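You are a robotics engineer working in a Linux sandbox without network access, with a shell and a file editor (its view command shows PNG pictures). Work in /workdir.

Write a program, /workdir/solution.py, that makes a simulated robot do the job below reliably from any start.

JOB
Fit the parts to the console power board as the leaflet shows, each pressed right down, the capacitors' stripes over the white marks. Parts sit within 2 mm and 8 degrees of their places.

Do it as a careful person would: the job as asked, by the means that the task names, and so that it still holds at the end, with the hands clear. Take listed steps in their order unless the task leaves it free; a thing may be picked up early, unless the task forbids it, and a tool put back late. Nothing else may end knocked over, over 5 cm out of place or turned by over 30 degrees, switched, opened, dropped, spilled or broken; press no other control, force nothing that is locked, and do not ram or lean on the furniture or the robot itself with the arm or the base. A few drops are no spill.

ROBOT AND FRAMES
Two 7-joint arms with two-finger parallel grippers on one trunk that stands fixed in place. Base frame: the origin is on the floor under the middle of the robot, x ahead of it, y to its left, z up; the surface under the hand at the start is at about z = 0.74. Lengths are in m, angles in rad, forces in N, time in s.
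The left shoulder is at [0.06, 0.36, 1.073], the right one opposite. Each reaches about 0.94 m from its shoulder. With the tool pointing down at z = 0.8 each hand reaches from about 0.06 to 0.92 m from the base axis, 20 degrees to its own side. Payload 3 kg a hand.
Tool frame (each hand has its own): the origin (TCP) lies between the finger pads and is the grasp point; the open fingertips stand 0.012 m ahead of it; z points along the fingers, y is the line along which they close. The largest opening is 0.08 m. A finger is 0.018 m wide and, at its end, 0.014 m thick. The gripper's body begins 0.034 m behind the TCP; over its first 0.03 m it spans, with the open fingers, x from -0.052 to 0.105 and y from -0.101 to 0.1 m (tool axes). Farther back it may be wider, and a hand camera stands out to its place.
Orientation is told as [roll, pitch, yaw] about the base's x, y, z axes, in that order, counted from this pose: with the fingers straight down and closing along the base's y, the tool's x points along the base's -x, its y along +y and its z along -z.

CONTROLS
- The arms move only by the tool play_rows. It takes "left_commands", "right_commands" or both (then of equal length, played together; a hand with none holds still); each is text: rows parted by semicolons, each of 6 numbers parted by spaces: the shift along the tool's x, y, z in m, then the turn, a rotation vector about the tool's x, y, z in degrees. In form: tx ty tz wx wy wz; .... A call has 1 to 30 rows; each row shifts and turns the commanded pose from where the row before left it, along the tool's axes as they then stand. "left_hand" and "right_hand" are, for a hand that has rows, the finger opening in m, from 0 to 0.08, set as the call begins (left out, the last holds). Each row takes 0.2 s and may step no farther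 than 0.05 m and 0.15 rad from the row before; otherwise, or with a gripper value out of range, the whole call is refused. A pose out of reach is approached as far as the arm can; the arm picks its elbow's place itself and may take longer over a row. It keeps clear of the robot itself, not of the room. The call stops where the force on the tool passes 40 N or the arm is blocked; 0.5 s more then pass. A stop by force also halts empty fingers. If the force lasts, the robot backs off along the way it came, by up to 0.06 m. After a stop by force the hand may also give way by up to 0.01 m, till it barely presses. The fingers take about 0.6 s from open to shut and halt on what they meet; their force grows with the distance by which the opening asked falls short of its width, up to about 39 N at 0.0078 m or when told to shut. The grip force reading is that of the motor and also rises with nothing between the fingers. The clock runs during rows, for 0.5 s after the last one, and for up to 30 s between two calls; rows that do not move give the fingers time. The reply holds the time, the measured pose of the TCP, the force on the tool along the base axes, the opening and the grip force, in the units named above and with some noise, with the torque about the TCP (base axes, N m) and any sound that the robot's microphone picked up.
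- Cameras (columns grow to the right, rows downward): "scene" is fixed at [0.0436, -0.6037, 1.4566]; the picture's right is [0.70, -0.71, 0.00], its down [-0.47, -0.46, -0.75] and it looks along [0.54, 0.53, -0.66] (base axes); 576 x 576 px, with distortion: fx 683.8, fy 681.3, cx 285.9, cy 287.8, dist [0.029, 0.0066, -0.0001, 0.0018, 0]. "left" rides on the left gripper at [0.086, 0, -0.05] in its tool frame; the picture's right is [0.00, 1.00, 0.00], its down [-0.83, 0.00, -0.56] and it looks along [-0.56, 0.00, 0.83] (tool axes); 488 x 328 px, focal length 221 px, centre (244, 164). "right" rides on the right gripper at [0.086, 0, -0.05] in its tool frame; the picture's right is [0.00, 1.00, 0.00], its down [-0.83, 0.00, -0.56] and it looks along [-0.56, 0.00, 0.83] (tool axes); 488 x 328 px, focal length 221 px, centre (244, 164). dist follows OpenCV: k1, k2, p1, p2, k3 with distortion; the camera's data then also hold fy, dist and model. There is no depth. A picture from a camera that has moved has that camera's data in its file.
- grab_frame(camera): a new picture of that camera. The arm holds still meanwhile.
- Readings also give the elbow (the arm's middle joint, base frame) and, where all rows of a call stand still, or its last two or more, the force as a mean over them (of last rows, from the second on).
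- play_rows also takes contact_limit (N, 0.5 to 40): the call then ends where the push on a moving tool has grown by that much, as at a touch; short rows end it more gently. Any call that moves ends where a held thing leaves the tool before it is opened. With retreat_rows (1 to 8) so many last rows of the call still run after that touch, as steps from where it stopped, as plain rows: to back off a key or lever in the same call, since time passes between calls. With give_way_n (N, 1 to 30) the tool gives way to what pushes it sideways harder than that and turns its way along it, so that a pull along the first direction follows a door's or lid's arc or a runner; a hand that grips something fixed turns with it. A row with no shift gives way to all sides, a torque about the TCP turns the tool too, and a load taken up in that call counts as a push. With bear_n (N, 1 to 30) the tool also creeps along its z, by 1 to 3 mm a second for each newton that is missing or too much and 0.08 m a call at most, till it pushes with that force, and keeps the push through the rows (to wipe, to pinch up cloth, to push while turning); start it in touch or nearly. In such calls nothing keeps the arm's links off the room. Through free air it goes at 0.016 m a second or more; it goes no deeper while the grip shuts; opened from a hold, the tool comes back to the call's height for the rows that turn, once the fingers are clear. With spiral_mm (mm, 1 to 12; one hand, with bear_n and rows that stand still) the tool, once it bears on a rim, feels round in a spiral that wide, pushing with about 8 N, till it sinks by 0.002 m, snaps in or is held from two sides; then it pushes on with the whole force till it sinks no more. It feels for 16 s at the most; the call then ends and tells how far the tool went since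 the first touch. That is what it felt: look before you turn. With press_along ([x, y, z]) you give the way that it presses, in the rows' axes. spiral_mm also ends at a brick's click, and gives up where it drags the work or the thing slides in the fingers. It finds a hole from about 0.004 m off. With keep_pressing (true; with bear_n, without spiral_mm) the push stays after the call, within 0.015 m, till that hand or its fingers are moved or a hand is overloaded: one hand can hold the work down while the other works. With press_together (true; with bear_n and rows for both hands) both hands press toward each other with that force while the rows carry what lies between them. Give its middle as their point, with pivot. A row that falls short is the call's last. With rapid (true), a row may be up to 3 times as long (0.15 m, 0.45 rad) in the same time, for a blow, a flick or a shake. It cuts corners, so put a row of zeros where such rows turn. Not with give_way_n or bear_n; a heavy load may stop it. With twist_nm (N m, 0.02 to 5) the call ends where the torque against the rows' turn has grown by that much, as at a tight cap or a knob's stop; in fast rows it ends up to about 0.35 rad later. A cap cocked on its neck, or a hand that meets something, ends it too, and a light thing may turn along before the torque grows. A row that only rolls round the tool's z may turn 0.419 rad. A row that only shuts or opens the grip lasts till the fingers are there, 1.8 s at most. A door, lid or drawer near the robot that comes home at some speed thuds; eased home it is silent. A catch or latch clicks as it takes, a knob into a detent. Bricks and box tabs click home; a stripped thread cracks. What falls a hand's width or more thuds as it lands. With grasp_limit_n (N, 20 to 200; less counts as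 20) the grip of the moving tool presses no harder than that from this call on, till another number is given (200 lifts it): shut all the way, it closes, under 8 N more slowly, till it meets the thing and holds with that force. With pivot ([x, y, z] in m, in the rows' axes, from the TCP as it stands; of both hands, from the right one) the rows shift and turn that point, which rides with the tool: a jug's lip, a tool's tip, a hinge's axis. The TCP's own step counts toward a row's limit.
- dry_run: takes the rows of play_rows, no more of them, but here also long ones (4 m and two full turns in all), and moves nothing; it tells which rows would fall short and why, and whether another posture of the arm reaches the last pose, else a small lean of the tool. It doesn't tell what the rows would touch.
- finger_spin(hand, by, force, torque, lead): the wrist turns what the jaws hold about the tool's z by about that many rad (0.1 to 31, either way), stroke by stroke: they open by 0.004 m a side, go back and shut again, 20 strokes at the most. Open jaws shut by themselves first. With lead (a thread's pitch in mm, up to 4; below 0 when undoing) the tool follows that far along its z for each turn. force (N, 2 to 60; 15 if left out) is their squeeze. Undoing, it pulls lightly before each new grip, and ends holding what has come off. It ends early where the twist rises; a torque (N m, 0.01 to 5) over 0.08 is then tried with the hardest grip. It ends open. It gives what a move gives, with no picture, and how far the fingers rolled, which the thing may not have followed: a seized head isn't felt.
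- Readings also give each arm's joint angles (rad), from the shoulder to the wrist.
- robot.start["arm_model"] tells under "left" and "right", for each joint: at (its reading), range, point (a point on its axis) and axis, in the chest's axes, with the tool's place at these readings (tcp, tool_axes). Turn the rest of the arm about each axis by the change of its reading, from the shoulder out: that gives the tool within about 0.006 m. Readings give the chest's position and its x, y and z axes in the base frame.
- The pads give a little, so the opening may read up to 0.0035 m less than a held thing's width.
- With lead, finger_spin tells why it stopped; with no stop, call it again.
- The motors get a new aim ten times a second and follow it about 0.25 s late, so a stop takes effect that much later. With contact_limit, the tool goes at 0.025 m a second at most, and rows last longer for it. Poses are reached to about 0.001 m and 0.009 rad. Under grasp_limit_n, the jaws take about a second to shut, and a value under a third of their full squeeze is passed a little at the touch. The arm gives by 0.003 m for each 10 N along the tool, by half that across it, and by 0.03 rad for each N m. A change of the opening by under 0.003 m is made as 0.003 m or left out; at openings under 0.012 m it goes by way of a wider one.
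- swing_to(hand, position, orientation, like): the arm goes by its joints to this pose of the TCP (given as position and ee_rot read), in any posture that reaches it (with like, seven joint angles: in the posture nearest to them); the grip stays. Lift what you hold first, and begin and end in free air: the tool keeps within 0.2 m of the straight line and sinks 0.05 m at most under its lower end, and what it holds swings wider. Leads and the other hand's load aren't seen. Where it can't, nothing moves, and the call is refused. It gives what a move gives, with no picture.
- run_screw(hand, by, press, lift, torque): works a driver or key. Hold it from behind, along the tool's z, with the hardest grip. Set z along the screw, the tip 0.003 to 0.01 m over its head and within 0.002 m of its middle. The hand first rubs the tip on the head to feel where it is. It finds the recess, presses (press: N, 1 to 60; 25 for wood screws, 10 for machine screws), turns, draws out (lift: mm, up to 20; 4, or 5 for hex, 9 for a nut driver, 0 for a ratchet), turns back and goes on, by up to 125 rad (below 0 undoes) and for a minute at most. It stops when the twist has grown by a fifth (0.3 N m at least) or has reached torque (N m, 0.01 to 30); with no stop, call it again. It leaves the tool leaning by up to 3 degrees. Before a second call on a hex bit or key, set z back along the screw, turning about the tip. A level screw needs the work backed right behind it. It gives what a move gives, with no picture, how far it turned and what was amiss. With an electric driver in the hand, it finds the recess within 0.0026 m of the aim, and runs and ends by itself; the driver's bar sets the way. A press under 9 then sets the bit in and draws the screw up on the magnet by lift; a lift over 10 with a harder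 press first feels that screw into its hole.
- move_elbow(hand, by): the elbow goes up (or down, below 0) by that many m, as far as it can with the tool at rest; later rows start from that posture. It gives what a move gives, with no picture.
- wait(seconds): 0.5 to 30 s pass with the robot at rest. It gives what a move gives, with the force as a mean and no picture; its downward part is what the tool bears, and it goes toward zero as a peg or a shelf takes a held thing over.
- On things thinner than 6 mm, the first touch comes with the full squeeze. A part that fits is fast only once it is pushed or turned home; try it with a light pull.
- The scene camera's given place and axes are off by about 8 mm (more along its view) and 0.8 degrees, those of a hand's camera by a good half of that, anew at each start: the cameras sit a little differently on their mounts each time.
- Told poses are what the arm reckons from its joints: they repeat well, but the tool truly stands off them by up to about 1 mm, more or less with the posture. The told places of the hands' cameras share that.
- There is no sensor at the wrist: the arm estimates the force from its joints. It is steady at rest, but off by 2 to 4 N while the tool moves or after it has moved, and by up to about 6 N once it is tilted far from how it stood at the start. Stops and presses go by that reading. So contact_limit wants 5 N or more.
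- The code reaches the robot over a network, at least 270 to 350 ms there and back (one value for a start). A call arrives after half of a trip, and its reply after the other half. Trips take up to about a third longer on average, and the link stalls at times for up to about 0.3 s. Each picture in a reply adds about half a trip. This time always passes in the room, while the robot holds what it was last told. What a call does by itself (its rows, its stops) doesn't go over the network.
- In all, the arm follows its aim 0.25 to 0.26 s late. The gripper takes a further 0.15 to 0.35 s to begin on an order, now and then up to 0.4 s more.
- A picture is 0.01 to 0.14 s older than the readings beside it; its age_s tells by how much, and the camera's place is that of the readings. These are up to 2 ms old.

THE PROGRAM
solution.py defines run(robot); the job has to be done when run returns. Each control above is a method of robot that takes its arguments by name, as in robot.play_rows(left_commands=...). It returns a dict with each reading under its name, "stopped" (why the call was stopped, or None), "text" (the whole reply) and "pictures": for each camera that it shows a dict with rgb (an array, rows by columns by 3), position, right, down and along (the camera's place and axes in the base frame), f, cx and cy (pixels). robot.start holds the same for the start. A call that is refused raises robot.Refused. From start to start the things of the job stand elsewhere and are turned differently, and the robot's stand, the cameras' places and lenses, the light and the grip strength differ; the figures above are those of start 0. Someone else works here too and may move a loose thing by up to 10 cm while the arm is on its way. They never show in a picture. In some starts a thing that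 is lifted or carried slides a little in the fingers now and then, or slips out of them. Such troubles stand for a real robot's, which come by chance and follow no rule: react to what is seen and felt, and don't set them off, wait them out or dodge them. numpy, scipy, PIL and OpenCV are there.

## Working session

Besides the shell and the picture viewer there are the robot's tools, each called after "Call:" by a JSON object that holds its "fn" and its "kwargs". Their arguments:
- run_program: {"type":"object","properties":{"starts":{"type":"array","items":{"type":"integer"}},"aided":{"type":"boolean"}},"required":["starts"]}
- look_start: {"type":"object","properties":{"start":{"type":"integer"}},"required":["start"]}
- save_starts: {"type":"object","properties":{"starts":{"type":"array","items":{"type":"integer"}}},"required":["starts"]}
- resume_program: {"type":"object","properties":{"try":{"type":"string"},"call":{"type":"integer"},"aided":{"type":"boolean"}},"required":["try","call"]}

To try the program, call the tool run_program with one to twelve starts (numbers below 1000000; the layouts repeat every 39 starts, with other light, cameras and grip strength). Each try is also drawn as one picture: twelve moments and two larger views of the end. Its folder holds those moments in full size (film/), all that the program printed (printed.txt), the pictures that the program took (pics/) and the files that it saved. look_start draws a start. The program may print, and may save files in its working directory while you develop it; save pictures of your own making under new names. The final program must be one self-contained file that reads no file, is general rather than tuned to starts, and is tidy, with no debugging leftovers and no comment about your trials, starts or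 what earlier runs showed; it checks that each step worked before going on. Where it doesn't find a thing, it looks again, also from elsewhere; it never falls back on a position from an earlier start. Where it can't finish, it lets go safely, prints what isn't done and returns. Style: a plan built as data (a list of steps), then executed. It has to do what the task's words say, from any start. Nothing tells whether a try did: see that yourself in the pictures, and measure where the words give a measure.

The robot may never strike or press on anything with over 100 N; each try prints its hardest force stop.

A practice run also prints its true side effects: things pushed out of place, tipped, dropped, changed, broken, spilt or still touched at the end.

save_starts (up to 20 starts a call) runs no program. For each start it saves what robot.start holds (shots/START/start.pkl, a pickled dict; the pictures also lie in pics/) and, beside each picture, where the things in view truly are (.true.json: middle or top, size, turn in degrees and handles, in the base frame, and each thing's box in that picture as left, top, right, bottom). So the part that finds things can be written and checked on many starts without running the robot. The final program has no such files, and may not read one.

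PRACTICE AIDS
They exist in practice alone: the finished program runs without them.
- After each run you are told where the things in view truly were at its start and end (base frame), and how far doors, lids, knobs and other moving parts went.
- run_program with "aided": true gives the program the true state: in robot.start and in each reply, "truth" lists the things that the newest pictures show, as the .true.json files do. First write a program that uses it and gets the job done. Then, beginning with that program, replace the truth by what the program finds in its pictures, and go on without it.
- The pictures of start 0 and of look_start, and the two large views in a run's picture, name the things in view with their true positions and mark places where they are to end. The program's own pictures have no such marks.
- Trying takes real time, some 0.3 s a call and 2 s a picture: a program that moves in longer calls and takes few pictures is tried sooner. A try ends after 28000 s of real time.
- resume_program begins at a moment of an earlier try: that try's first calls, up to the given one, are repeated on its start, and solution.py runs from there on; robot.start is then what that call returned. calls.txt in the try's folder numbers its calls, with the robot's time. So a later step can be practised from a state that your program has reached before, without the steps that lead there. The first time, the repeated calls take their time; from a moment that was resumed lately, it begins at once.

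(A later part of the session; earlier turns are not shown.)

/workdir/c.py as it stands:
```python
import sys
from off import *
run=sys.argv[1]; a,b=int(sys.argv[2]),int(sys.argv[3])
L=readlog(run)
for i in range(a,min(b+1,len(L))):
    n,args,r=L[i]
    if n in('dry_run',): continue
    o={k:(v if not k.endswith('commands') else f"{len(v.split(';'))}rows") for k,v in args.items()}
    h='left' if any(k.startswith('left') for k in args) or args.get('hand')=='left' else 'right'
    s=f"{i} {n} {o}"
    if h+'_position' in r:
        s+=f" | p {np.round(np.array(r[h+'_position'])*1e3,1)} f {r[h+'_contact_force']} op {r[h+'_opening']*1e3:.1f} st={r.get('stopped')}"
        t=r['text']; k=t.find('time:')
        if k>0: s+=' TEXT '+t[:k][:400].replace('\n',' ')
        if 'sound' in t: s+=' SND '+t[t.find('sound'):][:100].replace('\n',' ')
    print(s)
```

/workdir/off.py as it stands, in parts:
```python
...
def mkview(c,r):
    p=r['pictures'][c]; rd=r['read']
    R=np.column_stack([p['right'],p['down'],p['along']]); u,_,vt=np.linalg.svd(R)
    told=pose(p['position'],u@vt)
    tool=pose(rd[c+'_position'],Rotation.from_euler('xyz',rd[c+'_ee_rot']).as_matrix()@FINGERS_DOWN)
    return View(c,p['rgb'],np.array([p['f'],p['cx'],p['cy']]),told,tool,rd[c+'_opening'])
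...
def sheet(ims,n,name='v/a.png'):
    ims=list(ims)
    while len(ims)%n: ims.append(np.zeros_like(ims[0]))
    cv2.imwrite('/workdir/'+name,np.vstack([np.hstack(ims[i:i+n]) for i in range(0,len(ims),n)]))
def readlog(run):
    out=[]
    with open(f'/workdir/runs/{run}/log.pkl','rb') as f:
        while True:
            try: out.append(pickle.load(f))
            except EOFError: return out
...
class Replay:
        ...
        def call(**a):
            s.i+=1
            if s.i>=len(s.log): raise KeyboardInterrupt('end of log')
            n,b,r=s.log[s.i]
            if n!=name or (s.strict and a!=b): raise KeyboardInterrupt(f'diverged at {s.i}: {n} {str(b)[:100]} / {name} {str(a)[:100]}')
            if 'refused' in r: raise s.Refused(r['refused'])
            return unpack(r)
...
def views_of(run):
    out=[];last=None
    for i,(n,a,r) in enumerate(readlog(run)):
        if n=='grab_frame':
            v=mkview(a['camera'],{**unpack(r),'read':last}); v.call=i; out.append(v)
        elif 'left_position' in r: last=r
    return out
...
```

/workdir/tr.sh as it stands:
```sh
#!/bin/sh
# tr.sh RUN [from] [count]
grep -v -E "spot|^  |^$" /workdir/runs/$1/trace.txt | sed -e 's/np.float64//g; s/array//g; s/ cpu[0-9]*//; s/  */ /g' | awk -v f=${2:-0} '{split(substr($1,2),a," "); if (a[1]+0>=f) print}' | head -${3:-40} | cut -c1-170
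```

```bash
cd /workdir && cat src/75_grasps.py
```

```text
# ---------------------------------------------------------------------------- choosing grasps

TIP = 12 * MM
NARROWEST = 13 * MM                         # the gripper takes a detour to any opening below this
PICK_PLAYS = ((7 * MM, 0.0), (5 * MM, 0.15), (3 * MM, 0.5), (2 * MM, 1.2))    # room beside each finger, and its cost
SEAT_PLAYS = ((5 * MM, 0.0), (3.5 * MM, 0.15), (2.2 * MM, 0.5))
SET_DOWN_COST = 2.5
PUSHING_TIPS = ((0.0, (-14.4, 14.4)), (OPEN, (40, 54.4)), (OPEN, (-54.4, -40)))    # both shut, or either one
APPROACH = 45 * MM                          # the last, straight stretch of the way to a grasp


@dataclass(eq=False)
class Grasp:
    """A way to hold a part: the tool's pose in the part's frame."""
    pose: np.ndarray
    width: float
    hold: float                 # from 0 to 1, how much of the pads bears on the part
    cost: float = 0.0
    opening: float = OPEN       # before it is taken, or after it is let go
    rough: bool = False         # it is only good for moving the part to a free place


class Flat:
    """A pair of opposite sides of a part: a frame midway between them, whose y is the closing direction."""

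    def __init__(self, extents, rotation, cost=0.0):
        self.half = extents.reach(rotation.T)[0]
        self.frame = pose(extents.centres[0], rotation)
        self.width = round(2 * self.half[1], 4)
        self.cost = cost

    def grasps(self, directions, points):
        """Grasps with the fingers at these angles from straight down the part, and these grasp points (x, z)."""
        poses = np.array([pose((x, 0, z), turn(Y, angle) @ FINGERS_DOWN) for angle, (x, z) in zip(directions, points)])
        return [Grasp(self.frame @ T, self.width, hold, self.cost) for T, hold in zip(poses, self.hold(poses))]

    def hold(self, poses):
        """How well pads at these poses in this frame cover the sides, if they come down a little amiss."""
        steps = (np.arange(12) + 0.5) / 6 - 1
        points = np.array([(x, 0, z) for x in steps * self.half[0] for z in steps * self.half[2]])
        x, _, z = np.moveaxis((points - poses[:, None, :3, 3]) @ poses[:, :3, :3], -1, 0) / MM
        inside = np.clip(np.minimum(6.5 - np.abs(x), np.minimum(9.5 - z, z + 6)) / 2 + 0.5, 0, 1)
        area = 4 * self.half[0] * self.half[2] / MM ** 2
        return np.minimum(inside.mean(1) * area / min(110, 0.42 * area), 1)


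def side_flat(kind, angle):
    rotation = turn(Z, angle)
    if kind.round:
        return Flat(solid(1, kind.size[0] / 2, (1, kind.size[2])).at(pose(rotation=rotation)), rotation)
    extents = solid(*kind.flats[round(angle / 90 + 1) % 2])
    return Flat(extents, rotation, 0.4 * (extents.reach(rotation.T)[0, 0] < 4 * MM))


def side_flats(kind):
    return [side_flat(kind, angle) for angle in range(0, 360, 15 if kind.round else 90)]


@cache
def top_grasps(name):
    """Grasps from the top of a part, upright or leaning a little."""
    grasps = []
    for flat in side_flats(KINDS[name]):
        for lean in (0, 20, -20):
            back = turn(Y, lean)[[0, 2], 2]
            points = [(0, flat.half[2] - cover * MM + 3 * MM) + 9 * MM * back for cover in np.arange(4.5, 19.1, 1.5)]
            for grasp in flat.grasps([lean] * len(points), points):
                grasp.cost += 2.5 * (1 - grasp.hold) + 3 * (grasp.hold < 0.35) + 0.05 * abs(lean) + 4 * grasp.pose[2, 3]
                grasps += [grasp] if grasp.hold > 0.15 else []
    return grasps


def table_grasps(part, shallow=False):
    """Grasps that come down on a part as it lies; `shallow` ones take it with the very tips of the fingers."""
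    kind, down = KINDS[part.name], -part.pose[2, :3]
    flats = side_flats(kind)
    if kind.round and abs(down[2]) < 0.9:
        rolls = (0, 6, -6, 12, -12) if shallow else (0, 10, -10)
        flats = [side_flat(kind, np.degrees(np.arctan2(down[1], down[0])) + roll + half) for roll in rolls for half in (0, 180)]
    grasps = []
    for flat in flats:
        x, y, z = down @ flat.frame[:3, :3]
        if abs(y) > 0.5:
            continue
        plumb = np.degrees(np.arctan2(-x, -z))
        square = 90 * round(plumb / 90)
        across, along = (flat.half[[0, 2]] if square % 180 == 0 else flat.half[[2, 0]])
        sideways, back = turn(Y, square)[[0, 2]][:, [0, 2]].T
        beyond = across + (1 if shallow else 4) * MM
        offsets = np.arange(-beyond, beyond + 0.1 * MM, 1.5 * MM) if square % 180 else np.arange(-2, 3) * 3 * MM
        if kind.round and square % 180 == 0:
            offsets = [0.0]
        if along < 2 * MM:
            depths = np.array([4.5, 3.5, 2.5, 1.5, 0.5, -0.5, -1.5] if shallow else [8, 6, 4.5, 3]) * MM
        else:
            depths = np.array([7, 6, 5, 4, 3, 2] if shallow else [17, 14, 12, 10.5, 9, 7.5, 6, 4.5, 3.5]) * MM
            depths = depths[depths < max(2 * along, 9 * MM)] - along
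        for lean in (0, 12, -12, 24, -24, 36, -36):
            if abs(square + lean - plumb) > 40:
                continue
            shaft = 9 * MM * turn(Y, square + lean)[[0, 2], 2]
            choices = list(itertools.product(offsets, depths))
            points = [offset * sideways + (3 * MM - depth) * back + shaft for offset, depth in choices]
            for grasp, (offset, depth) in zip(flat.grasps([square + lean] * len(points), points), choices):
                grasp.cost += (1.2 * (1 - grasp.hold) + 0.012 * abs(lean) + 0.008 * abs(square + lean - plumb) + 2 * abs(y)
                               + (0 if square % 180 else 60 * abs(offset)))
                grasp.cost += shallow * (2 + 300 * (depths[0] - depth) + 150 * max(0.0, abs(offset) - across + 6 * MM))
                grasps += [grasp] if shallow or grasp.hold > 0.22 else []
    return grasps


def rough_grasps(part):
    """Grasps from any side, askew or end to end, which count on the pads to turn the part square."""
    body, grasps = part_solids(part.name).at(part.pose), []
    for yaw, pitch, roll in itertools.product(range(0, 360, 15), (0, 15, -15, 30, -30), (0, 12, -12)):
        rotation = pointing(yaw, pitch) @ turn(X, roll)
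        x, y, z = np.abs(rotation[:, 1] @ part.pose[:3, :3])
        askew = np.degrees(np.arccos(min(1.0, max(np.hypot(x, y) if KINDS[part.name].round else max(x, y), z))))
        low, high = body.extent(rotation[:, 1])
        midway = (low + high) / 2 - rotation[:, 1] @ part.middle
        for aside, back in itertools.product(np.array([0, 4, -4]) * MM, np.array([4, 6.5, 9, 10.5, 12]) * MM):
            T = inverse(part.pose) @ pose(part.middle + rotation @ (aside, midway, -back), rotation)
            cost = 0.04 * askew + 0.012 * abs(pitch) + 0.03 * abs(roll) + 120 * abs(aside) + 150 * back + 0.5 * z
            grasps += [Grasp(T, round(high - low, 3), 0.0, cost, rough=True)] if askew < 32 else []
    return grasps


def with_room(grasps, part_pose, obstacles, plays, margin=1.4 * MM):
    """Those grasps for which the hand has room at a pose of the part, each with the opening that there is room for."""
    kept = []
    for width in {grasp.width for grasp in grasps}:
        group = [grasp for grasp in grasps if grasp.width == width]
        poses = part_pose @ np.array([grasp.pose for grasp in group])
        body = gaps(HAND_BODY, poses, obstacles, 10 * MM)
        left = np.flatnonzero(body > margin + 2.6 * MM)
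        for play, cost in plays:
            opening = max(width + 2 * play, NARROWEST)
            fingers = finger_solids(opening, width, max(0.5 * play - 1.5 * MM, 0.0))
            free = gaps(fingers, poses[left], obstacles, 2 * MM) > margin
            kept += [replace(group[i], cost=group[i].cost + cost + 80 * (10 * MM - body[i]), opening=opening) for i in left[free]]
            left = left[~free]
    return sorted(kept, key=lambda grasp: grasp.cost)


def within_reach(arm, grasps, part_pose):
    """The grasps that an arm can reach, and leave upward, with the strain added to their cost."""
    strains, kept = {}, []
    for grasp in grasps:
        T = part_pose @ grasp.pose
        key = tuple(np.round(T[:3, :3], 2).ravel())
        if key not in strains:
            strains[key] = max(arm.strain_at(shifted(T, lift * Z)) for lift in (-5 * MM, 0.06)) + 0.5 * arm.bad_luck(T)
        kept += [replace(grasp, cost=grasp.cost + 1.5 * strains[key])] if np.isfinite(strains[key]) else []
    return sorted(kept, key=lambda grasp: grasp.cost)


def seats(bench, place):
    """The poses in which a part is right on its footprint."""
    halves = (0, 180) if KINDS[PLACES[place][0]].either_way else (0,)
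    return [bench.seat(place) @ pose(rotation=turn(Z, half)) for half in halves]


def seatings(bench, arm, place, grasps, margin=1.4 * MM):
    """The ways in which an arm can set a part on its footprint with these grasps: (grasp, seat), best first."""
    upright = [grasp for grasp in grasps if grasp.pose[2, 2] < -0.87 + 30 * (1.4 * MM - margin)]
    obstacles = bench.obstacles(*bench.candidates(PLACES[place][0]))
    ways = [(grasp, seat) for seat in seats(bench, place)
            for grasp in within_reach(arm, with_room(upright, seat, obstacles, SEAT_PLAYS, margin), seat)]
    return sorted(ways, key=lambda way: way[0].cost)


def best_pair(giving, taking, margin):
    """The cheapest grasps of two hands on one part that leave each other room: (cost, giving, taking)."""
    best = (np.inf, None, None)
    giving = [grasp for grasp in giving if grasp.pose[2, 2] > -0.5 and abs(grasp.pose[2, 1]) < 0.5]
    for width in {grasp.width for grasp in giving}:
        group = [grasp for grasp in giving if grasp.width == width]
        poses, costs = np.array([grasp.pose for grasp in group]), np.array([grasp.cost for grasp in group])
        fingers = finger_solids(max(width + 7 * MM, NARROWEST), width)
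        for second in taking:
            left = np.flatnonzero(costs + second.cost < best[0])
            opening = max(second.width + 8 * MM, NARROWEST)
            other = finger_solids(opening, second.width).at(second.pose)
            left = left[gaps(fingers[[0, 3]], poses[left], other[[0, 3]], 2 * margin) > margin][:60]
            other += HAND_BODY.at(second.pose)
            left = left[gaps(fingers, poses[left], other, 2 * margin) > margin]
            left = left[gaps(HAND_BODY, poses[left], other, 3 * margin) > 2 * margin]
            if len(left):
                best = (costs[left[0]] + second.cost, group[left[0]], replace(second, opening=opening))
    return best


def push_headings(part):
    """The headings in which a part may be shoved, each with its cost: a can goes best along its axis."""
    x, y, _ = [axis for axis in part.pose[:3, :3].T if abs(axis[2]) < 0.75][-1]
    rolls = KINDS[part.name].round and abs(part.pose[2, 2]) < 0.75
    costs = (0, 3, 4, 3) if rolls else (0, 1, 0, 1)
    return sorted(((np.degrees(np.arctan2(y, x)) + 45 * i, costs[i % 4]) for i in range(8)), key=lambda way: way[1])


def pushers(part, heading, opening, sides):
    """Tool poses that put a fingertip, which spans these sides, just behind a part; and their costs."""
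    direction, across = turn(Z, heading)[:, :2].T
    body = part_solids(part.name).at(part.pose)
    (floor, top), rear = body.extent(Z), body.extent(direction)[0]
    heights = [height for height in floor + np.array([2, 7, 11.5, 13]) * MM if height < top - 2.5 * MM]
    poses, costs = [], []
    for quarter, lean, roll in itertools.product(range(0, 360, 90), (0, -15, -30, 15, 30), (0, 15, -15)):
        rotation = turn(across, lean) @ turn(direction, roll) @ pointing(heading + quarter)
        tip = solid(8.8, sides, (8, 12)).at(pose(rotation=rotation))
        for height, aside in itertools.product(heights, np.array([0, 3.5, -3.5, 6.5, -6.5]) * MM):
            poses.append(pose(direction * (rear - 4 * MM - tip.extent(direction)[1]) + Z * (height - tip.extent(Z)[0])
                              + across * (across @ (part.middle - tip.centres[0]) + aside), rotation))
            costs.append(0.02 * abs(lean) + 0.03 * abs(roll) + 150 * abs(aside) + 60 * (height - floor) + 4 * opening)
    free = gaps(HAND_BODY + finger_solids(opening), poses, body, 3 * MM) > 1.5 * MM
    return np.array(poses)[free], np.array(costs)[free]


class Planner:
    """Chooses the hand and the grasp with which to take a part for one footprint."""

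    def __init__(self, bench, arms, place, detour):
        self.bench, self.arms, self.place = bench, arms, place
        self.name = PLACES[place][0]
        self.detour = detour                # the cost of laying the part down and taking it anew
        self.finals = {arm.hand: [grasp for grasp, _ in seatings(bench, arm, place, top_grasps(self.name))] for arm in arms}

    def choose(self, part):
        """The cheapest way to begin: (cost, arm, grasp); the cost is infinite if the part cannot be taken."""
        obstacles = self.bench.obstacles(part)
        best = self.best_of(with_room(table_grasps(part), part.pose, obstacles, PICK_PLAYS), part)
        if best[0] > self.detour + 2:
            tight = with_room(table_grasps(part, True), part.pose, obstacles, PICK_PLAYS, 0.0)
            best = min(best, self.best_of(tight, part), key=lambda option: option[0])
        return best

    def snatch(self, part):
        """The best rough grasp, for a part that lies too awkwardly for a proper one: (cost, arm, grasp)."""
        cost, *way = self.best_of(with_room(rough_grasps(part), part.pose, self.bench.obstacles(part), PICK_PLAYS), part)
        return cost + 3, *way

    def best_of(self, roomy, part):
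        for T in inverse(part.pose) @ np.reshape(self.bench.fumbles, (-1, 4, 4)):
            alike = [distance(T, grasp.pose) < 15 * MM and abs(T[:3, 1] @ grasp.pose[:3, 1]) > 0.94 for grasp in roomy]
            roomy = [replace(grasp, cost=grasp.cost + 0.6 * failed) for grasp, failed in zip(roomy, alike)]
        options = [(np.inf, None, None)]
        for arm in self.arms:
            grasps = within_reach(arm, roomy, part.pose)
            options += [(self.detour + grasp.cost, arm, grasp) for grasp in grasps[:1]]
            if not grasps or grasps[0].rough:
                continue
            keen = [replace(grasp, cost=grasp.cost + 1.3 * (1 - grasp.hold) + 2.5 * np.hypot(*grasp.pose[:2, 2]))
                    for grasp in grasps]
            for direct, _ in seatings(self.bench, arm, self.place, keen)[:1]:
                options.append((direct.cost, arm, next(grasp for grasp in grasps if grasp.pose is direct.pose)))
            cost, giving, _ = best_pair(grasps, self.finals[OTHER[arm.hand]], 2.6 * MM)
            options.append((cost, arm, giving))
        return min(options, key=lambda option: option[0])

    def push(self, part):
        """The best way to shove a part to where it can be taken: (cost, arm, tool pose, opening, shift)."""
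        obstacles, body = self.bench.obstacles(part), part_solids(part.name)
        floor, raised = body.at(part.pose).extent(Z)[0], shifted(part.pose, 2 * MM * Z)
        tightest = min(0.0, gaps(body, raised, obstacles)[0]) - 1 * MM
        best = (np.inf, None, None, None, None)
        for heading, penalty in push_headings(part):
            ways = {opening_and_sides: pushers(part, heading, *opening_and_sides) for opening_and_sides in PUSHING_TIPS}
            for step in range(23):
                shift = step * 5 * MM * turn(Z, heading) @ X
                if (penalty + 0.1 * step > best[0] or gaps(body, shifted(raised, shift), obstacles)[0] < tightest
                        or (step and not self.bench.is_safe(part.middle + shift, floor))):
                    break
                for key, (poses, costs) in ways.items():
                    free = gaps(HAND_BODY + finger_solids(key[0]), pose(shift) @ poses, obstacles, 3 * MM) > 2 * MM
                    ways[key] = poses[free], costs[free]
                left = [(cost, T, key[0]) for key, way in ways.items() for T, cost in zip(*way)]
                if step % 3 == 1 and step > 1:
                    for (cost, T, opening), arm in itertools.product(sorted(left, key=lambda way: way[0]), self.arms):
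                        if (strain := arm.strain_at(T) + arm.strain_at(shifted(T, shift)) + 0.8 * arm.bad_luck(T)) < 1.5:
                            cost += penalty + 0.1 * step + strain + self.cost_after(part, shift)
                            best = min(best, (cost, arm, T, opening, shift), key=lambda option: option[0])
                            break
        return best

    def cost_after(self, part, shift):
        """What it would cost to take a part that has been pushed so far and has come to lie level."""
        home, level = part.pose, shifted(levelled(part), shift)
        drop = part_solids(part.name).at(level).extent(Z)[0] - min(self.bench.levels(part.middle + shift, 1 * MM))
        part.pose = shifted(level, -drop * Z) if angle_between(home, level) > 8 else shifted(home, shift)
        cost = self.choose(part)[0]
        part.pose = home
        return cost


def handling_spots(bench, name):
    """Points of the mat over which to handle a part, with their costs; what can roll is safest among the pads."""
    rolls = name == "disc varistor" or KINDS[name].round
    spots = [((0.0, -0.06), 1.0 if rolls else 0.0)]
    spots += [((u, v), cost) for u in (-0.185, 0.185) for v, cost in ((0.04, 0.25 - 0.25 * rolls), (-0.02, 0.3))]
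    points = [(apply(bench.tray, (*spot, 0)), cost) for spot, cost in spots]
    return sorted(((point, cost + abs(point[1])) for point, cost in points), key=lambda item: item[1])


def meeting_pose(bench, giver, giving, taker, taking):
    """A pose of a part in the air at which two arms can hold it with these grasps, or None."""
    inward, outward = giving.pose[:3, 2], taking.pose[:3, 2]
    across, down = outward - inward, outward + inward
    ups = [-down] if np.linalg.norm(down) > 0.7 else [turn(across / np.linalg.norm(across), angle) @ taking.pose[:3, 0]
                                                      for angle in range(0, 360, 45)]
    tilts = sorted(itertools.product((0, 20, -20), (0, -25, 15), (0, 25, -25)), key=lambda tilt: np.abs(tilt).sum())
    heights = np.array([0.07, 0.085, 0.10, 0.12, 0.15, 0.18])
    stops = [(arm, grasp.pose @ pose(-back * Z)) for arm, grasp in ((giver, giving), (taker, taking)) for back in (0, APPROACH)]
    hands = (HAND_BODY + finger_solids(taking.opening)).at([stop for _, stop in stops])
    obstacles, best = bench.obstacles(), (np.inf, None)
    for (spot, risk), (roll, pitch, swing), up in itertools.product(handling_spots(bench, giver.load.name), tilts, ups):
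        penalty = risk + 0.004 * (abs(roll) + abs(pitch) + abs(swing))
        if penalty >= best[0]:
            continue
        rotation = turn(Z, swing) @ turn(Y, pitch) @ turn(X, roll) @ frame(giver.side * Y, Z) @ frame(across, up).T
        poses = [pose(spot + height * Z - rotation @ taking.pose[:3, 3], rotation) for height in heights]
        wrists = heights - heights[0] - spot[2] + min(apply(poses[0] @ stop, -0.21 * Z)[2] for _, stop in stops)
        costs = penalty + 7 * (heights - heights[0]) + 3 * np.maximum(0.0, 0.23 - wrists)
        costs[(wrists < 0.17) | (gaps(hands, poses, obstacles) < 15 * MM)] = np.inf
        cost, T = costs.min(), poses[np.argmin(costs)]
        for arm, stop in stops:
            cost += 0.5 * arm.strain_at(T @ stop) + 0.2 * arm.bad_luck(T @ stop) if cost < best[0] else np.inf
        best = min(best, (cost, T), key=lambda option: option[0])
    return best[1]


def resting_pitches(load):
    """Pitches of the tool at which a held part would rest on the table: on its side, or on pins that stand wide."""
    axis = load.pose[:3, 2]
    if abs(axis[1]) > 0.7:
        return [0.0]
    sides = [sign * np.cross(Y, axis) for sign in (1, -1)]
    sides += [-axis] if np.ptp(KINDS[load.name].pins, axis=0).min() > 12 else []
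    return sorted((np.degrees(np.arctan2(-x, z)) for x, _, z in sides if z > -0.2), key=abs)
```

```bash
cd /workdir && export OMP_NUM_THREADS=1 OPENBLAS_NUM_THREADS=1; ./tr.sh 020_start65 284 30 | grep -v -E "settle|spin|ends|mark"; python c.py 020_start65 296 311 | cut -c1-200; cat > pv.py <<'E'
# pv.py RUN call...: show the pictures of these calls (or the next picture after)
from off import *
L=readlog(sys.argv[1]); ims=[]
for c in map(int,sys.argv[2:]):
    while L[c][0]!='grab_frame': c+=1
    cam=L[c][1]['camera']; im=cv2.imdecode(L[c][2]['pictures'][cam]['rgb'],1)[...,::-1]
    im=cv2.rotate((255*(im/255.)**0.8).astype(np.uint8),cv2.ROTATE_180); cv2.putText(im,f'{c} {cam}',(3,14),0,0.5,(0,255,255)); ims.append(im)
sheet(ims,2 if len(ims)<5 else 3)
E
python pv.py 020_start65 290 293 310 313
```

```text
[290 513s] review copper choke [742.3 190.16 759.21] [0.04 1. 0.01] 264 0.35 False 999
[290 513s] fetch L1 inf None None
[290 513s] or 7.8 (True, ((-14.999999999999998), ([ 0., -0., 0.])), (0.035), (0.049))
[290 513s] push would cost 9.2
[293 528s] hover [-0.24 0.32 0.07] 0.6 240 0.34
[296 533s] close in [-0.24 -0.54 -0.07]
[297 535s] grip 31.0 of 35.0
[298 537s] draw out [-0.8 0.1 -2. ] 0.1 4.8
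[299 539s] set down 0.0 [-29. -75. 10.59] ((180.0), ([ 0., -0., 0.]))
[303 555s] reply: stopped in row 5 (left hand): the force on the tool changed by as much as was asked; the commanded pose now li []
[314 578s] TROUBLE the part is not where it was
[314 578s] search round copper choke [549.67 38.34 748.25]
[326 600s] combed []
[326 600s] search table copper choke
[367 667s] combed []
[367 667s] combed []
[367 667s] search table copper choke
[407 748s] combed []
[407 748s] combed []
[407 748s] search table copper choke
[448 832s] combed []
[448 832s] combed []
[448 832s] search table copper choke
[490 918s] combed []
[490 918s] combed []
[490 918s] search table copper choke
[531 1000s] combed []
[531 1000s] combed []
296 play_rows {'left_commands': '5rows', 'contact_limit': 7.0} | p [743.  192.8 766.2] f [1.0, 0.2, 1.3] op 49.6 st=None
297 play_rows {'left_commands': '5rows', 'left_hand': 0.0} | p [742.7 193.1 766.4] f [-0.2, 0.6, 0.8] op 31.0 st=None
298 play_rows {'left_commands': '3rows'} | p [742.6 193.4 770.8] f [0.2, 0.3, -0.7] op 31.0 st=None
299 play_rows {'left_commands': '7rows'} | p [742.4 193.4 826.4] f [-0.7, 1.0, 1.3] op 31.0 st=None
301 play_rows {'left_commands': '28rows'} | p [548.8  36.1 806.3] f [0.3, 0.0, -1.0] op 26.1 st=None
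302 play_rows {'left_commands': '4rows'} | p [548.5  35.7 777.8] f [0.9, 0.6, -1.4] op 24.9 st=None
303 play_rows {'left_commands': '5rows', 'contact_limit': 7.0} | p [548.4  35.3 766.7] f [1.8, 1.0, 0.3] op 24.9 st=stopped in row 5 (left hand): the force on the tool changed by as much as was asked;
304 play_rows {'left_commands': '5rows', 'left_hand': 0.047} | p [548.4  35.3 766.6] f [1.8, 0.8, -0.4] op 46.7 st=None
305 play_rows {'left_commands': '6rows'} | p [548.3  35.7 811.5] f [0.1, 1.6, -0.8] op 46.7 st=None
307 play_rows {'left_commands': '27rows', 'left_hand': 0.08} | p [ 499.3  450.3 1009.5] f [0.0, 1.7, 0.8] op 79.8 st=None
308 swing_to {'hand': 'left', 'position': [np.float64(0.5), np.float64(0.45), np.float64(1.01)], 'orientation': [0, 0, 0], 'like': [np.float64(-0.0650496643259945), np.float64(-0.2190464659835536), np
310 play_rows {'right_commands': '17rows', 'right_hand': 0.08} | p [559.6  42.2 818.1] f [1.2, -1.3, -0.2] op 80.0 st=None
311 grab_frame {'camera': 'right'}
```

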